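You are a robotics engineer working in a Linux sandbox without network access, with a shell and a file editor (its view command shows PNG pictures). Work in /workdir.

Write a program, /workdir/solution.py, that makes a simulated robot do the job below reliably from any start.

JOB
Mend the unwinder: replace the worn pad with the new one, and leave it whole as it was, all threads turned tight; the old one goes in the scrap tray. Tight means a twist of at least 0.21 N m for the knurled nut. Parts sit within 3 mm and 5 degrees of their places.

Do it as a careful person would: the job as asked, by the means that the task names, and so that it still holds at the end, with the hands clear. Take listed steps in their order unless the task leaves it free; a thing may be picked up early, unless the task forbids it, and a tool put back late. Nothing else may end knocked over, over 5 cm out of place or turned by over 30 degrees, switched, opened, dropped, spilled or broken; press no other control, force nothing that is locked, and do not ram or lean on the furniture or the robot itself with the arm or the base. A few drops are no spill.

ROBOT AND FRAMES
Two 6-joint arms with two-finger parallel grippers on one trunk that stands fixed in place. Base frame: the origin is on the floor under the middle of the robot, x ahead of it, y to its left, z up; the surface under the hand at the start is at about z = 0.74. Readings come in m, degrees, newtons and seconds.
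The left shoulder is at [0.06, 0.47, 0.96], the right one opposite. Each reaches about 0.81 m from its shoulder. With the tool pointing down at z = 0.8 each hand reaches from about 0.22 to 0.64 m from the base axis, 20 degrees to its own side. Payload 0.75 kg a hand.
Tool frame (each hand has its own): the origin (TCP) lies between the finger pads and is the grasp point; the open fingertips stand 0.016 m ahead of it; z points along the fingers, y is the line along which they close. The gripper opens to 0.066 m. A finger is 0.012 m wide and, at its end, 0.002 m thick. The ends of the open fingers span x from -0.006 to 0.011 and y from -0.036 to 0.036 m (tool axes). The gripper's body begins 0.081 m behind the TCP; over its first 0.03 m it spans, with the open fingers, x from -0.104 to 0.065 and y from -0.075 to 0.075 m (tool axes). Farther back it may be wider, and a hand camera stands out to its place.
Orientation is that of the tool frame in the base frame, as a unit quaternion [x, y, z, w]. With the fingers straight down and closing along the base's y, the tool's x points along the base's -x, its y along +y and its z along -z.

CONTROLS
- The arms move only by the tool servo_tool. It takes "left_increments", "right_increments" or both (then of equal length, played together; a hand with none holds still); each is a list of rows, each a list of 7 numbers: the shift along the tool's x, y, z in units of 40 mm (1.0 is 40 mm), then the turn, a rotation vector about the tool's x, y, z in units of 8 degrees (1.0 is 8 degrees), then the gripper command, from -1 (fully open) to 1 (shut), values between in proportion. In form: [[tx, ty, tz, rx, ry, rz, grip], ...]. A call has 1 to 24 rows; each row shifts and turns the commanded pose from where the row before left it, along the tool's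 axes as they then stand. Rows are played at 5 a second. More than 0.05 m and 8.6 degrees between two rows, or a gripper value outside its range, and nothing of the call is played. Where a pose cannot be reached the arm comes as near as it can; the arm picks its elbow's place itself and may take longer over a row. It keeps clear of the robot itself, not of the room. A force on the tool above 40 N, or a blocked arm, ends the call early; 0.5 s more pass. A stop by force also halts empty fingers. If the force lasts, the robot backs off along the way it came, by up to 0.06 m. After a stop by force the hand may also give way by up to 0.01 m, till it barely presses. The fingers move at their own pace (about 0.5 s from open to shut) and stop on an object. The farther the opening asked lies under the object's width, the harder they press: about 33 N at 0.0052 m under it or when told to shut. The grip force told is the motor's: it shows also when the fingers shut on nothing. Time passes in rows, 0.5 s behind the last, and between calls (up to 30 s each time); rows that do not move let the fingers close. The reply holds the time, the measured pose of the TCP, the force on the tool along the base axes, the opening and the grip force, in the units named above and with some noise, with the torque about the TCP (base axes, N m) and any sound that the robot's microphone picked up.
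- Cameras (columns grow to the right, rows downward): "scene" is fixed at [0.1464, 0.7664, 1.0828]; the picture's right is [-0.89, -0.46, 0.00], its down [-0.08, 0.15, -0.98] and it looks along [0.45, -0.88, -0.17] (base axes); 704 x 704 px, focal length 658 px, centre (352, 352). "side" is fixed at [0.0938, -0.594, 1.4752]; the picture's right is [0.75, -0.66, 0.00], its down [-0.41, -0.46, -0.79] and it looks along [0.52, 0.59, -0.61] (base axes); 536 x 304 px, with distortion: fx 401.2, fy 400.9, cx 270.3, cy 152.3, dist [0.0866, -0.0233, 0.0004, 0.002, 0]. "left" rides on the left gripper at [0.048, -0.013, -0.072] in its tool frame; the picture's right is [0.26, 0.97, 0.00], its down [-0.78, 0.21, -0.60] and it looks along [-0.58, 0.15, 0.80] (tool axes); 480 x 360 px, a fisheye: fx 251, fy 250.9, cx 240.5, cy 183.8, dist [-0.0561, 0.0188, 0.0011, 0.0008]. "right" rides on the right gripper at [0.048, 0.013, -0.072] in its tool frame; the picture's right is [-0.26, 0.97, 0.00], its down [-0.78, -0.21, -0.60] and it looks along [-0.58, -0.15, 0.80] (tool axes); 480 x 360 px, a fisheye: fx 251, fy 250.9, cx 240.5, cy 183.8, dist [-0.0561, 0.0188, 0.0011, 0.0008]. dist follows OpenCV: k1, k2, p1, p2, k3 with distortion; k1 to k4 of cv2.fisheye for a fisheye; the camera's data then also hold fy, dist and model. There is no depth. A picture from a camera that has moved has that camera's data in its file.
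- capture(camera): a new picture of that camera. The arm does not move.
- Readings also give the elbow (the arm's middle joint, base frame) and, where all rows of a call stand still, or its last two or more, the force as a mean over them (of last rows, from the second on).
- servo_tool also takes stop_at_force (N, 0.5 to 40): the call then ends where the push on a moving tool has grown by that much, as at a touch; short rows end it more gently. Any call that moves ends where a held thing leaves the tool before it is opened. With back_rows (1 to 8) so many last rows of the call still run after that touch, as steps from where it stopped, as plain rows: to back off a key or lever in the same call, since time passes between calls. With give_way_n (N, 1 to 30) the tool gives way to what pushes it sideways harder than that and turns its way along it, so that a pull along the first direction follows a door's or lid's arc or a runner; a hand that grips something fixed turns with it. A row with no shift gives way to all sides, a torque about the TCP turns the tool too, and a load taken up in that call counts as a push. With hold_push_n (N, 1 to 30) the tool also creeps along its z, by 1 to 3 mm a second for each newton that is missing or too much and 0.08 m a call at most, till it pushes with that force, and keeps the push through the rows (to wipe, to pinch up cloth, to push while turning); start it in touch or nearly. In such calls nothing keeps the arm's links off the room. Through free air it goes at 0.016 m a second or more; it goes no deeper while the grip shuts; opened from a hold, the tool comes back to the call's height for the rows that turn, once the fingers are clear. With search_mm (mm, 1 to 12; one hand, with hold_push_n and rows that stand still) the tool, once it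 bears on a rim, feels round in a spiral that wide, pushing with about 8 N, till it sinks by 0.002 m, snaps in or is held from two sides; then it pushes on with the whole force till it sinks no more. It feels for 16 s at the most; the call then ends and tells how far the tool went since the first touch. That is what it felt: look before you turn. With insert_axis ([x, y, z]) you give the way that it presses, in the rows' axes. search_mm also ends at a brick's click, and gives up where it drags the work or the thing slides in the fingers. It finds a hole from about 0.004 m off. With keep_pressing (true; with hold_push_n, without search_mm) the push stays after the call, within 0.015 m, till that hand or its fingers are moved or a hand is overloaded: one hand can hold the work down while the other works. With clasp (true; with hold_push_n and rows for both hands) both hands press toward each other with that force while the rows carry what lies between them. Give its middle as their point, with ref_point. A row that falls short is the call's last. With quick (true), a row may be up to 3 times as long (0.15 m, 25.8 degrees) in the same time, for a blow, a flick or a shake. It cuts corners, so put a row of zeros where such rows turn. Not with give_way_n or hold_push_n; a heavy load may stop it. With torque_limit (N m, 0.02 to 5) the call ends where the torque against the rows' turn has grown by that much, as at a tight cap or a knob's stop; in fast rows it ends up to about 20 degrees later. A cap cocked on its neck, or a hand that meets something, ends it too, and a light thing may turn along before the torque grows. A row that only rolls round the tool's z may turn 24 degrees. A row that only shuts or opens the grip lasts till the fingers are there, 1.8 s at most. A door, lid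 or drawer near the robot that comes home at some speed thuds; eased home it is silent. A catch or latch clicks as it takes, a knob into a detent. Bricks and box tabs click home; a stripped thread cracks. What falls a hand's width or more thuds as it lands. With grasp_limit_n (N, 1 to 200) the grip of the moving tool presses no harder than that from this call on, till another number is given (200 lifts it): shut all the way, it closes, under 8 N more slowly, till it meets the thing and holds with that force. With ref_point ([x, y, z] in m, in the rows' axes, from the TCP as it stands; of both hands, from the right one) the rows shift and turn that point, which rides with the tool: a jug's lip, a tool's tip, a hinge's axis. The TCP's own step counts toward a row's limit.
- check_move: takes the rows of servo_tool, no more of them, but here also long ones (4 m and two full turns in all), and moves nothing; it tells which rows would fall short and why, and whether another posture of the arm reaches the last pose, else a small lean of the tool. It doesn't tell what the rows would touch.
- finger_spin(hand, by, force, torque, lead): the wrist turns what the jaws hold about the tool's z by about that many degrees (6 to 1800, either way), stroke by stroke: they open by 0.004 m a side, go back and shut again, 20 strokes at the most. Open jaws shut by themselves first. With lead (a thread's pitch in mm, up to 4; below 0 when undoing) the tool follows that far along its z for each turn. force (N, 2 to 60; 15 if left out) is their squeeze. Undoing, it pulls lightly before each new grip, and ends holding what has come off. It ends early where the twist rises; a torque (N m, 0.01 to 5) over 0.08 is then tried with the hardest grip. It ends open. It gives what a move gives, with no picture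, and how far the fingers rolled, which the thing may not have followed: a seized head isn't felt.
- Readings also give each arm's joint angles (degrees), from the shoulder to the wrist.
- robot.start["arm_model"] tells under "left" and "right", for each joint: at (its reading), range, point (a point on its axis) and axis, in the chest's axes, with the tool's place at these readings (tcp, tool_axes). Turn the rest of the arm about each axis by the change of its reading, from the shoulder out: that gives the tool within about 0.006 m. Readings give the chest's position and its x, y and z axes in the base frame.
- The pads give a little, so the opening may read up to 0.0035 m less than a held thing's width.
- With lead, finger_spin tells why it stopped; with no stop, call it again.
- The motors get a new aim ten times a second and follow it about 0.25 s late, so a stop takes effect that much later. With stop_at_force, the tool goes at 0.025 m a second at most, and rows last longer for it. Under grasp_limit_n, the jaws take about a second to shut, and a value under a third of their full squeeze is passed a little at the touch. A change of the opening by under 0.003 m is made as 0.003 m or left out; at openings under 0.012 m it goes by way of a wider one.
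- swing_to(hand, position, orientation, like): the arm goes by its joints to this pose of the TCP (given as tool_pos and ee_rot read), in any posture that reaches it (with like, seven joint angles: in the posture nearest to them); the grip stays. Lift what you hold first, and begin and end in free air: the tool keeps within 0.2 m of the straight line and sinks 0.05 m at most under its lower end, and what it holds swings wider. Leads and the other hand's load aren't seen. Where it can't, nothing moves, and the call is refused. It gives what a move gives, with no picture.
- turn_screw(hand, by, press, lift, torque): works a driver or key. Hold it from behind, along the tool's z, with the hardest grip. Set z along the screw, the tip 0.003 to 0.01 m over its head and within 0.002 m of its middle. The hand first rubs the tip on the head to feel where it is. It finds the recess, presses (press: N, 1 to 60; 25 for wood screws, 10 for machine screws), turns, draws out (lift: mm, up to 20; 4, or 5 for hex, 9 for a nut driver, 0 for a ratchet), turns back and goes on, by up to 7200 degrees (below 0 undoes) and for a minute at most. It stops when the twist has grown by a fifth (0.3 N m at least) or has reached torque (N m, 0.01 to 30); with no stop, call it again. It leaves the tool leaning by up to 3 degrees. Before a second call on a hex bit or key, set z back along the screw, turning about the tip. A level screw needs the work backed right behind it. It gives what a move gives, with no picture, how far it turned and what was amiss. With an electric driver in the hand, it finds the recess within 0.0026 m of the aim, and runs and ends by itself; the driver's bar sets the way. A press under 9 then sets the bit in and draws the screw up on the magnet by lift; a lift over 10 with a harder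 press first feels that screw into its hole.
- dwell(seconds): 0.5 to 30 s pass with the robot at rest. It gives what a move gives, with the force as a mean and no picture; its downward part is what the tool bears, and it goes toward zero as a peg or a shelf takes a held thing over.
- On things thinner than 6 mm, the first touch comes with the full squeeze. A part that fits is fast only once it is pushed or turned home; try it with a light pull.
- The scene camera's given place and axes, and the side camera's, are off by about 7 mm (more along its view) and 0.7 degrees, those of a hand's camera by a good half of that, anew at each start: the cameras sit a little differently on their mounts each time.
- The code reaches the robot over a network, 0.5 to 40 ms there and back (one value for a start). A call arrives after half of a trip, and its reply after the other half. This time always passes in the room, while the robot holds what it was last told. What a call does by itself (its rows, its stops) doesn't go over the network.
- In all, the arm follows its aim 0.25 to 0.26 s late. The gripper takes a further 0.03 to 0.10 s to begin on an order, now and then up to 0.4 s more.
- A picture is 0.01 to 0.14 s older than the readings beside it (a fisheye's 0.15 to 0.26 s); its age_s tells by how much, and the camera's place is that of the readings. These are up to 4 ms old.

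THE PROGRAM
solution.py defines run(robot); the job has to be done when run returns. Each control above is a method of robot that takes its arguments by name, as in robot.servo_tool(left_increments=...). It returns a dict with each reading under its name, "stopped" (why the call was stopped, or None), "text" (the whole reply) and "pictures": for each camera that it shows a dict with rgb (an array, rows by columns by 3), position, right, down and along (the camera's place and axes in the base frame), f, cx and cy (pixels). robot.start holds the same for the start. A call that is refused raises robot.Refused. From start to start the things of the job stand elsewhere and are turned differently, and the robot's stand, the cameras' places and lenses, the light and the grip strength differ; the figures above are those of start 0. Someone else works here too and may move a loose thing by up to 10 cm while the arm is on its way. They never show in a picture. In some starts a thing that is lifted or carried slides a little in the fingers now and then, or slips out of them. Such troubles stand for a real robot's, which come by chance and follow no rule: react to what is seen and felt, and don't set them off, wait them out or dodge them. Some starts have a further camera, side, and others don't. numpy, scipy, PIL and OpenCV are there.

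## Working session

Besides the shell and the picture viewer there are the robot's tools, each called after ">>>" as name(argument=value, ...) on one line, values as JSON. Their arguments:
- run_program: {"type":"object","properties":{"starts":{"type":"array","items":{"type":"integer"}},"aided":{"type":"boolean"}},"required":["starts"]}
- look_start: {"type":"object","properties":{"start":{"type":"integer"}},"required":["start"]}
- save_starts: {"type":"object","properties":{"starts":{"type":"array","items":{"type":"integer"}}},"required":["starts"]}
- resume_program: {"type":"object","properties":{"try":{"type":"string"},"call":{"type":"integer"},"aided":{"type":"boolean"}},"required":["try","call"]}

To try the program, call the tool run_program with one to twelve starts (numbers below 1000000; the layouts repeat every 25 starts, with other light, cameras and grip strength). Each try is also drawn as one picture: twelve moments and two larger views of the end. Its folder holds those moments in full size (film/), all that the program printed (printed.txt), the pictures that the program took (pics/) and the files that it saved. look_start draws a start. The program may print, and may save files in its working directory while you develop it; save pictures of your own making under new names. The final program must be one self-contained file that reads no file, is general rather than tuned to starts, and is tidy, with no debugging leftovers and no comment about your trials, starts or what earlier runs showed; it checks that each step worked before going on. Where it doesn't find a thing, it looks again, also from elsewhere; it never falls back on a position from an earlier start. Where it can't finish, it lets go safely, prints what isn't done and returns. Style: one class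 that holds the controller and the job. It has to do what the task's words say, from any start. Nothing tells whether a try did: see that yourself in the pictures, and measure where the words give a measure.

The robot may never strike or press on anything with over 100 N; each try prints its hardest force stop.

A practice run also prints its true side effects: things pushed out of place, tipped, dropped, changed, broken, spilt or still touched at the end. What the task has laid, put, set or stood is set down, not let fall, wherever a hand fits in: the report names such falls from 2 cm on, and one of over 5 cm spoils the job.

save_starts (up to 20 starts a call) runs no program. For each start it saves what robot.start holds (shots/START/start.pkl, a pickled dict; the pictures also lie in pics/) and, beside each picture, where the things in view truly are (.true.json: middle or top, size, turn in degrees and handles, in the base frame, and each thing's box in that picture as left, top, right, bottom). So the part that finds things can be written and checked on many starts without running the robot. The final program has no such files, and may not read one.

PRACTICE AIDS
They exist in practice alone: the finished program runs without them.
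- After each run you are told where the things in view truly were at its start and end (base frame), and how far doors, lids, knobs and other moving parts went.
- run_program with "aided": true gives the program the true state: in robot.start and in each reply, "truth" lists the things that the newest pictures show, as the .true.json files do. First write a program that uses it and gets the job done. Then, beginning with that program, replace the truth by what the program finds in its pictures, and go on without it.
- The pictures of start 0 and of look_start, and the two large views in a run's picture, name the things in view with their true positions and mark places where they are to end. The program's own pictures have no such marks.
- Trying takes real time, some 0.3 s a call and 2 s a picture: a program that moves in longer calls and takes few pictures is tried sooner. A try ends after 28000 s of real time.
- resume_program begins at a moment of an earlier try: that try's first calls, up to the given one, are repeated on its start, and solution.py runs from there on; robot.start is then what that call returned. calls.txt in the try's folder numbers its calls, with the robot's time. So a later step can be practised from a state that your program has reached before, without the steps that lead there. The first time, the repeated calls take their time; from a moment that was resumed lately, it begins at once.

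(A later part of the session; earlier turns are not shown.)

View /workdir/tmp/a.png

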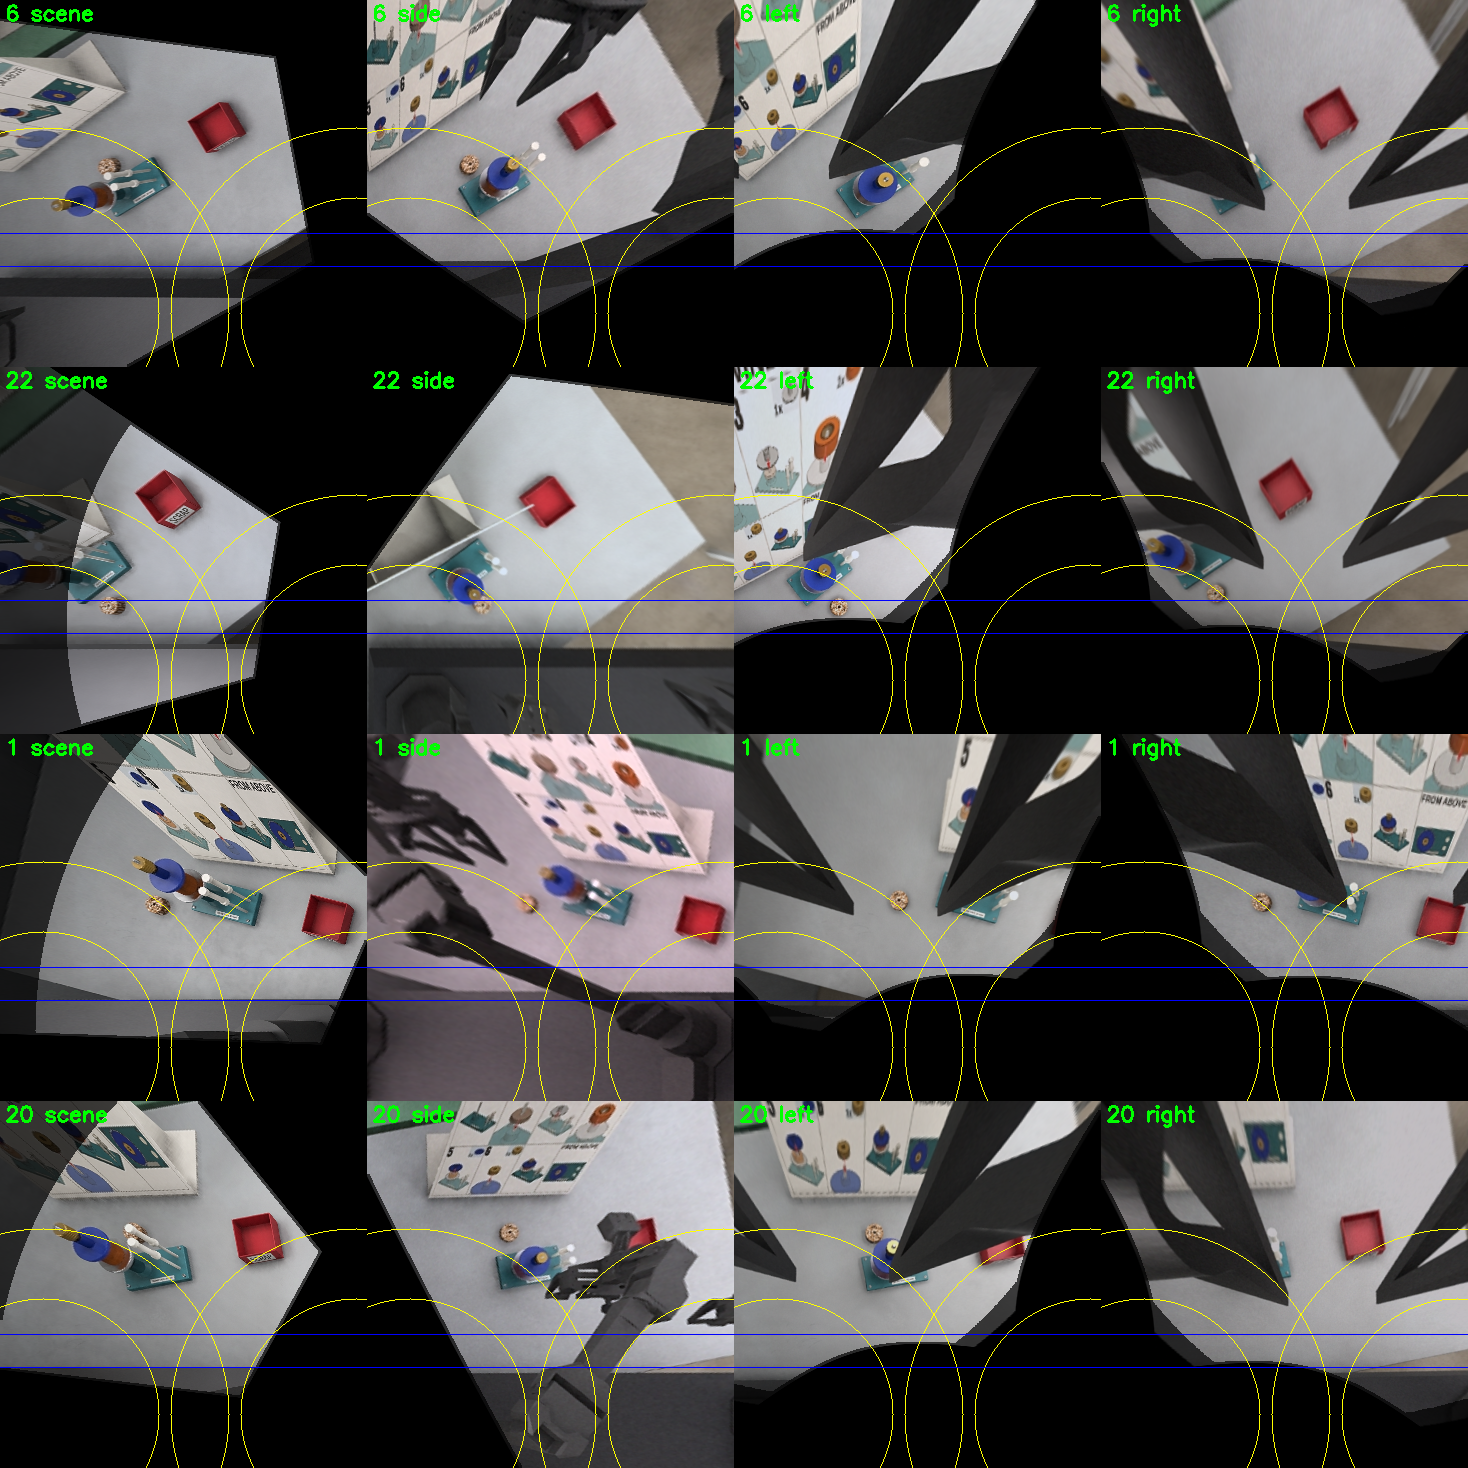

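```bash
cd /workdir && grep -v truth runs/010_start8/log.txt | cut -c1-200 | sed -n 1,140p
```

```text
286 glide l [300.    70.   879.61] err [ 1.31 -1.74  0.42] [-0.1  -0.63 -0.21] dq [18.68 -4.2   7.23  0.04 -3.15 18.69] qerr [ 0.18  0.1  -0.25 -0.55 -0.25  0.18] F [4.9, -7.1, -1.2]
287 glide l [300.  70. 780.] err [-0.74  2.42 -1.15] [0.34 0.22 0.12] dq [ -0.18   9.63   4.62   0.57 -13.93  -0.19] qerr [-0.08 -0.02  0.32  0.01  0.11  0.03] F [1.0, -2.0, 2.4]
288 settle True calls 2 err [ 1.09 -0.3  -1.28] [-0.42 -0.22  0.15]
289 glide l [300.  70. 762.] err [ 0.82 -0.79  5.83] [-0.43 -0.25  0.23] dq [ 0.11  2.12 -0.16 -0.04 -1.51 -0.02] qerr [-0.04 -0.8   0.17  0.01  0.14  0.19] F [-4.3, 5.5, 11.2]
289 down left p [300.82  69.21 767.83] z [  0.25  -0.43 -57.29] q [60.4  39.1  90.06 -2.53 50.14 16.57] F [-4.3, 5.5, 11.2] T [-0.02, 0.05, 0.03] op 0.0285 18.9
289 above expected [ 0.82 -0.79 -0.17]
290 jaws left p [299.47  71.41 761.53] z [ -0.16   0.21 -57.3 ] q [60.4  39.87 90.05 -2.51 50.13 16.42] F [-3.3, 5.6, 2.5] T [-0.12, -0.03, 0.03] op 0.0444 0.1
291 glide l [299.47  71.41 801.53] err [-0.64  0.93  0.56] [ 0.15 -0.18 -0.02] dq [ 0.   -4.64 -0.51 -0.01  5.18  0.01] qerr [ 0.11 -0.21  0.28 -0.28 -0.02  0.25] F [-0.7, -0.2, -5.7]
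292 jaws left p [298.61  72.42 802.57] z [ -0.06   0.38 -57.29] q [60.5  34.97 89.8  -2.73 55.42 16.64] F [0.8, -1.0, -6.2] T [-0.16, -0.13, -0.05] op 0.0659 0.0
295 glide l [298.61  72.42 890.  ] err [-0.92  0.79 -0.24] [-0.11 -0.07 -0.17] dq [-0.   -8.01 -4.76  0.   12.84 -0.04] qerr [ 0.05 -0.27  0.51 -0.01 -0.37 -0.12] F [0.8, -0.5, -5.1]
295 CHECKPOINT nut down
296 glide l [417.39 165.96 880.  ] err [ 0.13 -2.17 -1.59] [-0.61  0.42 -0.  ] dq [-18.75  -3.95   9.26   0.16 -15.53 -18.73] qerr [-0.13  0.35 -0.22  0.97 -0.2  -0.57] F [0.4, 0.2, 3.3]
299 glide l [486.03 107.59 868.  ] err [-0.84  2.28 -0.56] [0.71 0.39 0.23] dq [  0.13  15.82 -25.1   -0.98   7.34   0.58] qerr [-0.01  0.1  -0.19 -0.39  0.85  0.34] F [-9.4, 9.1, -1.0]
301 settle True calls 3 err [-0.48 -0.05 -0.61] [ 0.39  0.16 -0.06]
303   fit v303_0.jpg run n 80 share 1.00 p [485.78 108.13 739.34] moved [-0.17  0.47  0.26] [-0.06  0.   -0.01]
304 glide l [485.85 108.06 830.88] err [-0.82 -0.27  1.12] [0.12 0.27 0.06] dq [-0.13  2.57  2.75  0.24 -5.71 -0.15] qerr [ 0.06 -0.01 -0.26  0.06  0.55  0.1 ] F [1.9, -1.3, 3.2]
305 settle True calls 2 err [-0.05 -0.51 -0.11] [-0.01 -0.05  0.  ]
308 jaws left p [486.76 107.54 830.75] z [  9.4   -7.77 -55.98] q [41.82 41.76 71.91 -2.8  53.93 -1.9 ] F [-4.1, 2.3, 4.4] T [-0.19, 0.01, 0.03] op 0.0226 15.4
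308 CHECKPOINT holding cheek
309 glide l [486.76 107.54 877.75] err [-2.24  1.3  -3.48] [ 0.26  0.59 -0.12] dq [-0.07 -3.35 -3.42  0.23  7.08 -0.4 ] qerr [-0.03  0.1   0.42  0.24  0.09 -0.22] F [1.2, -1.6, -6.4]
309 up left p [484.52 108.84 874.27] z [  8.49  -7.48 -56.17] q [41.73 38.51 68.91 -2.32 61.1  -2.52] F [1.2, -1.6, -6.4] T [-0.15, -0.18, -0.02] op 0.0226 15.3
313 glide l [300.   200.   874.36] err [ 4.   -0.89  4.83] [-0.54 -1.13 -0.05] dq [  8.05 -33.34  53.95  -0.22 -21.22   0.27] qerr [-0.14 -0.58 -0.16 -0.68 -0.41  0.22] F [6.6, -7.2, -2.4]
314 glide l [300.   200.   774.75] err [-2.87  0.8  -2.63] [ 0.41  0.65 -0.31] dq [  0.14  15.72   4.09   0.71 -18.83  -0.23] qerr [ 0.12  0.38  0.    0.69  0.36 -0.78] F [1.2, -1.6, 3.0]
314 settle True calls 1 err [-2.87  0.8  -2.63] [ 0.41  0.65 -0.31]
315 glide l [300.   200.   756.75] err [ 2.24 -1.2   5.19] [-0.55 -0.39  0.47] dq [-0.12  2.84 -0.02 -0.69 -3.59  0.78] qerr [-0.14 -0.84  0.01  0.    0.17  0.33] F [-5.1, 5.3, 20.9]
315 down left p [302.24 198.8  761.94] z [  8.37  -9.37 -55.9 ] q [ 49.63  22.67 126.78  -2.51  17.59  -1.92] F [-5.1, 5.3, 20.9] T [0.68, 0.08, 0.16] op 0.0226 16.0
315 above expected [ 2.24 -1.2  -0.81]
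316 jaws left p [301.57 196.8  761.76] z [  8.66  -9.35 -55.86] q [ 50.1   22.77 126.68  -3.61  17.42  -0.61] F [-5.1, 4.1, 20.7] T [0.54, 0.0, 0.08] op 0.0381 0.0
317 glide l [301.57 196.8  801.76] err [-0.91  2.43 -2.2 ] [-0.12  0.5  -0.04] dq [-0.   -6.9  -0.39  0.3   7.36 -0.33] qerr [-0.45  0.13  0.4   1.32 -0.29 -1.56] F [0.1, -0.2, -6.5]
318 jaws left p [300.66 199.32 799.56] z [  8.16  -9.46 -55.92] q [ 49.64  16.   126.69  -2.    24.49  -2.51] F [-1.0, 0.3, -6.0] T [0.02, -0.07, -0.05] op 0.0659 0.0
321 glide l [300.66 199.32 890.  ] err [-0.16  2.25 -0.65] [ 0.32 -0.4   0.11] dq [  0.   -12.84  -4.78  -0.22  17.76   0.24] qerr [ 0.08 -0.23  0.46 -0.81 -0.25  0.66] F [-0.1, 0.3, -5.2]
321 CHECKPOINT parked cheek
322 glide l [417.39 165.96 880.  ] err [-2.01 -0.8  -6.1 ] [0.45 0.8  0.06] dq [ -7.92  19.81 -27.56   0.47  10.35  -0.64] qerr [ 0.18  0.84 -0.19  0.17  0.24  0.17] F [-6.8, 6.0, 0.6]
325 glide l [486.03 107.59 868.  ] err [0.02 0.07 0.53] [ 0.39  0.13 -0.59] dq [ -0.08  15.34 -25.13  -0.35   6.87  -0.12] qerr [ 0.03  0.2  -0.52 -0.11  0.68 -0.54] F [-9.9, 8.0, 0.2]
325 settle True calls 1 err [0.02 0.07 0.53] [ 0.39  0.13 -0.59]
327   fit v327_0.jpg run n 78 share 0.99 p [485.81 108.07 739.44] moved [-0.14  0.42  0.35] [-0.07 -0.01 -0.02]
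328 glide l [485.88 108.01 808.88] err [ 1.5  -2.21  1.53] [-0.53 -0.3   0.4 ] dq [-0.05  4.54  3.85  0.13 -8.78  0.51] qerr [ 0.03  0.01 -0.26  0.15 -0.33  0.37] F [1.1, -1.3, 3.3]
332 settle True calls 5 err [ 0.4   0.28 -0.09] [0.04 0.36 0.52]
335 jaws left p [485.4  108.05 806.63] z [  8.53  -7.62 -56.14] q [41.7  44.13 72.32 -2.18 51.9  -2.04] F [-1.3, 0.4, 0.8] T [0.12, 0.0, -0.03] op 0.0536 15.5
335 CHECKPOINT holding reel
336 glide l [485.4  108.05 875.63] err [-0.67  2.04 -1.54] [ 0.47  0.2  -0.15] dq [ 0.11 -5.88 -3.14 -0.4   8.57 -0.2 ] qerr [-0.05  0.03  0.19 -0.22  0.24 -0.13] F [0.2, -1.4, -5.3]
336 up left p [484.73 110.08 874.09] z [  8.86  -7.28 -56.14] q [41.76 38.28 69.38 -2.8  60.71 -2.37] F [0.2, -1.4, -5.3] T [-0.08, -0.21, -0.01] op 0.0536 15.4
340 glide l [400.  280.  874.7] err [ 0.61 -3.14  3.24] [-1.04 -0.56  0.18] dq [-11.17 -28.65  47.22   0.26 -18.97   0.11] qerr [ 0.07 -0.49  0.13  0.88 -0.62 -0.26] F [7.5, -4.6, -2.7]
341 glide l [400.   280.   772.63] err [-1.88  1.91 -2.13] [0.42 0.31 0.08] dq [ -0.07  14.79   3.69  -0.85 -17.64   0.26] qerr [ 0.01  0.18  0.22 -0.57  0.07  0.56] F [-1.6, 1.8, 2.9]
341 settle True calls 1 err [-1.88  1.91 -2.13] [0.42 0.31 0.08]
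342 glide l [400.   280.   754.63] err [ 4.16 -2.71  5.85] [-0.6  -0.81 -0.35] dq [-0.01  2.78 -0.26  0.57 -3.03 -0.56] qerr [-0.06 -0.68 -0.32  0.61  0.02 -0.94] F [-4.6, 2.4, 17.8]
342 down left p [404.16 277.29 760.48] z [ 11.15  -6.46 -55.83] q [ 30.55  26.16 120.06  -1.9   20.51  -3.2 ] F [-4.6, 2.4, 17.8] T [0.17, 0.28, -0.03] op 0.0536 15.3
342 above expected [ 4.16 -2.71 -0.15]
343 jaws left p [403.36 276.53 759.  ] z [ 11.04  -6.44 -55.85] q [ 30.7   26.39 120.05  -1.92  20.4   -3.01] F [-3.0, 0.8, 15.4] T [0.65, 0.02, 0.2] op 0.0655 0.0
344 glide l [403.36 276.53 799.  ] err [-2.08  1.94 -2.51] [0.41 0.57 0.18] dq [ 0.   -6.36 -0.3  -0.15  6.72  0.15] qerr [-0.04  0.25  0.12 -0.24  0.31  0.33] F [-1.6, -0.2, -6.7]
345 jaws left p [401.19 278.56 796.49] z [ 10.5   -5.99 -56.01] q [ 30.66  20.28 119.89  -2.31  27.44  -2.53] F [-0.6, 0.3, -6.3] T [-0.1, -0.22, -0.02] op 0.0655 0.1
348 glide l [401.19 278.56 890.  ] err [-0.63  0.8  -0.42] [-0.07 -0.2  -0.12] dq [  0.   -12.2   -4.67  -0.1   17.     0.09] qerr [-0.06 -0.21  0.42  0.01 -0.42 -0.19] F [-0.3, -0.7, -6.5]
348 CHECKPOINT parked reel
349 glide l [417.39 165.96 880.  ] err [-0.82  1.23 -3.02] [0.44 0.49 0.08] dq [ 11.2   14.87 -20.83  -0.17   8.34   0.38] qerr [-0.04  0.37 -0.05 -0.03  0.33  0.06] F [-6.9, 6.7, -0.3]
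352 glide l [486.03 107.59 868.  ] err [ 1.35  1.26 -1.12] [ 0.29 -0.05 -0.05] dq [  0.04  15.75 -25.15   0.02   6.72  -0.05] qerr [-0.11  0.22 -0.19 -0.25  0.12 -0.08] F [-9.6, 8.3, 0.3]
353 settle True calls 2 err [ 0.04 -0.12 -0.83] [ 0.35 -0.06 -0.08]
355   fit v355_0.jpg run n 78 share 1.00 p [485.62 107.83 739.22] moved [-0.33  0.18  0.13] [-0.05  0.01 -0.1 ]
356 glide l [485.7  107.77 808.38] err [ 1.26 -1.87  3.09] [-0.08 -0.19 -0.23] dq [-0.1   4.7   3.47  0.31 -8.12 -0.13] qerr [ 0.07  0.01 -0.64 -0.04  0.44 -0.14] F [1.1, -1.4, 2.5]
357 settle True calls 2 err [ 0.04 -0.27 -0.12] [0.27 0.33 0.  ]
360 jaws left p [485.35 108.34 806.98] z [  8.6   -7.34 -56.17] q [41.78 44.13 72.23 -2.54 52.12 -2.43] F [-5.0, 5.0, 1.7] T [-0.14, -0.24, -0.05] op 0.0237 12.2
360 CHECKPOINT holding plate
361 glide l [485.35 108.34 879.98] err [-1.58  1.69 -3.96] [ 0.29  0.31 -0.01] dq [ 0.01 -6.2  -3.32 -0.03  8.95  0.16] qerr [-0.02  0.06  0.62 -0.02 -0.25 -0.02] F [2.5, -1.8, -5.6]
361 up left p [483.77 110.03 876.02] z [  8.77  -7.43 -56.13] q [41.77 37.99 69.52 -2.59 60.82 -2.29] F [2.5, -1.8, -5.6] T [-0.15, -0.1, -0.01] op 0.0233 15.5
365 glide l [480.   380.   876.02] err [ 0.04 -3.49  1.6 ] [-1.46 -0.55  0.02] dq [-28.25 -22.27  37.62   0.04 -15.78   0.04] qerr [-0.16 -0.43  0.45  1.92 -0.85 -1.2 ] F [10.1, -2.6, -3.6]
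366 glide l [480.   380.   776.98] err [-1.55  1.5  -1.67] [0.4  0.53 0.04] dq [  0.16  12.72   3.3   -1.9  -15.32   1.2 ] qerr [-0.02  0.21 -0.05 -0.57  0.44  0.45] F [-2.4, 0.4, 2.3]
366 settle True calls 1 err [-1.55  1.5  -1.67] [0.4  0.53 0.04]
367 glide l [480.   380.   758.98] err [ 2.68 -0.61  5.64] [-0.14 -0.52  0.26] dq [ 0.02  2.43  0.07  0.57 -3.12 -0.45] qerr [ 0.02 -0.67 -0.2  -0.07  0.34  0.35] F [-6.8, 2.5, 12.9]
367 down left p [482.68 379.39 764.62] z [ 12.17  -2.58 -55.93] q [ 13.53  29.97 110.71  -2.6   26.53  -1.9 ] F [-6.8, 2.5, 12.9] T [0.11, 0.26, 0.0] op 0.0233 16.5
367 above expected [ 2.68 -0.61 -0.36]
368 jaws left p [484.44 378.03 763.45] z [ 12.72  -2.74 -55.8 ] q [ 13.65  30.22 110.7   -2.57  25.72  -1.86] F [-3.6, 1.6, 6.4] T [-0.01, -0.17, 0.08] op 0.0392 0.1
369 glide l [484.44 378.03 803.45] err [-3.15  0.08 -1.59] [-0.11  0.85 -0.26] dq [-0.   -5.65 -0.41 -0.    6.11 -0.01] qerr [-0.09  0.09  0.1   0.67  0.62 -0.83] F [-0.4, 0.7, -5.8]
370 jaws left p [481.27 378.29 801.97] z [ 11.85  -2.85 -55.98] q [ 13.56  24.65 110.38  -1.99  32.51  -2.71] F [2.7, -0.4, -5.0] T [0.04, 0.21, 0.03] op 0.0659 0.1
373 glide l [481.27 378.29 890.  ] err [-1.25  0.5  -1.26] [ 0.15 -0.05  0.04] dq [  0.   -10.18  -4.4   -0.16  14.69   0.19] qerr [ 0.05 -0.1   0.43 -0.25 -0.35  0.22] F [0.5, -0.4, -6.2]
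373 CHECKPOINT parked plate
374 glide l [417.39 165.96 880.  ] err [ 0.16  1.95 -3.3 ] [0.71 0.18 0.21] dq [ 28.18   8.38 -11.6   -0.16   5.51   0.06] qerr [-0.    0.41 -0.04 -0.58  0.23  0.48] F [-6.7, 6.8, 0.2]
377 glide l [486.03 107.59 868.  ] err [ 1.57  0.95 -1.33] [0.49 0.06 0.13] dq [  0.    15.75 -25.2    0.57   6.87  -0.48] qerr [-0.06  0.45 -0.61 -0.41  0.52  0.2 ] F [-9.3, 9.3, 0.2]
380 settle True calls 4 err [ 0.25 -0.55  0.51] [ 0.45  0.03 -0.36]
382   fit v382_0.jpg run n 77 share 0.97 p [485.82 107.87 739.11] moved [-0.14  0.21  0.03] [-0.02 -0.01 -0.11]
383 glide l [485.89 107.8  790.38] err [-2.05  0.74 -2.15] [0.27 0.33 0.16] dq [ -0.12   6.33   4.31   0.34 -11.01   0.13] qerr [ 0.09  0.08  0.24 -0.06  0.11  0.28] F [1.1, -2.1, 3.4]
389 settle True calls 7 err [-0.05  0.25 -1.03] [-0.1  -0.16  0.09]
392 jaws left p [487.53 107.9  789.84] z [  9.59  -8.02 -55.91] q [41.71 45.48 73.47 -2.68 48.3  -1.88] F [0.9, -1.4, 0.4] T [-0.06, -0.03, 0.01] op 0.05 15.5
392 CHECKPOINT holding worn pad
393 glide l [487.53 107.9  872.84] err [-2.16  0.12 -0.04] [ 0.18  0.06 -0.43] dq [-0.04 -6.69 -4.72  0.13 12.05 -0.52] qerr [ 0.15 -0.25  0.43 -0.05 -0.02 -0.27] F [1.1, -1.2, -6.1]
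393 up left p [485.36 108.02 872.81] z [  8.96  -7.6  -56.08] q [41.82 38.55 69.19 -2.6  60.33 -2.66] F [1.1, -1.2, -6.1] T [-0.09, -0.2, 0.01] op 0.0496 14.3
397 glide l [290.   320.   872.81] err [ 1.33 -3.2   5.9 ] [-1.23 -1.13  0.43] dq [ -7.31 -47.78  71.3    0.06 -23.66   0.4 ] qerr [ 0.22 -1.23  0.1   0.44 -0.48  0.38] F [6.8, -5.5, -2.4]
398 glide l [290.   320.   769.84] err [-2.08  2.45 -3.72] [ 0.71  0.95 -0.21] dq [ -0.22  22.5    4.59  -0.4  -25.73  -0.39] qerr [-0.19  0.81 -0.21  0.01  0.58 -0.42] F [-1.8, 0.8, 4.0]
399 glide l [290.   320.   769.84] err [ 1.96 -1.64  3.69] [-0.66 -0.85  0.33] dq [ 0.19 -0.81  0.21 -0.01 -0.58  0.42] qerr [ 0.06 -0.81  0.22  0.01 -0.46  0.39] F [5.3, -3.8, -6.1]
400 settle True calls 3 err [-2.99  1.83 -3.55] [0.29 0.47 0.16]
401 servo_tool {} stopped stopped in row 5 (left hand): the force on the tool passed its limit at 49 N (the readings are from after the stop); the commanded pose is now the measured one | clock: 539.2
401 glide l [290.   320.   751.84] err [ 1.23 -0.42  7.02] [-0.45  0.08  1.82] dq [-0.05  3.83 -0.43  0.2  -3.99 -0.4 ] qerr [-0.1  -1.66 -0.06  0.38  1.56  1.39] F [-1.2, -0.4, 2.8]
401 down left p [291.23 319.58 758.86] z [ 10.11  -6.63 -56.01] q [ 34.41  14.85 145.01  -2.1    7.62  -0.9 ] F [-1.2, -0.4, 2.8] T [0.03, -0.15, 0.11] op 0.0496 13.8
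401 above expected [ 1.23 -0.42  1.02]
402 jaws left p [290.92 319.19 758.92] z [ 10.18  -6.51 -56.01] q [ 34.65  14.83 145.01  -3.48   7.64   0.42] F [-1.2, 0.0, -0.6] T [-0.08, -0.05, 0.03] op 0.0655 0.1
403 glide l [290.92 319.19 798.92] err [0.61 0.22 3.89] [-0.75 -0.41  0.18] dq [-0.   -9.5  -0.4   0.53 10.   -0.55] qerr [-0.43 -1.04  0.35  1.47 -0.06 -1.56] F [0.8, -1.7, -6.2]
404 jaws left p [291.5  319.5  802.78] z [ 10.57  -7.18 -55.85] q [ 34.2    4.29 144.95  -1.48  17.62  -1.69] F [0.8, -0.8, -6.2] T [-0.14, -0.18, 0.0] op 0.0655 0.0
407 glide l [291.5 319.5 890. ] err [-2.03  2.07 -0.92] [0.18 0.28 0.19] dq [  0.   -16.31  -5.72  -0.57  22.21   0.61] qerr [-0.12 -0.23  0.38 -0.03  0.18  0.09] F [-0.1, -0.4, -5.8]
407 CHECKPOINT parked worn pad
408 glide l [417.39 165.96 880.  ] err [-0.82  0.33 -8.34] [ 0.91  0.9  -0.26] dq [  7.72  34.98 -44.81  -0.49  12.35  -1.26] qerr [ 0.07  1.26 -0.44 -0.1   0.44 -0.15] F [-6.7, 6.0, -0.7]
411 glide l [463.1  127.09 870.  ] err [-0.21  0.84 -0.1 ] [0.04 0.23 0.29] dq [ -0.08  10.06 -16.78   0.09   5.43   0.15] qerr [-0.08 -0.    0.    0.09  0.2   0.17] F [-8.3, 7.1, -0.6]
413 CHECKPOINT bare
```

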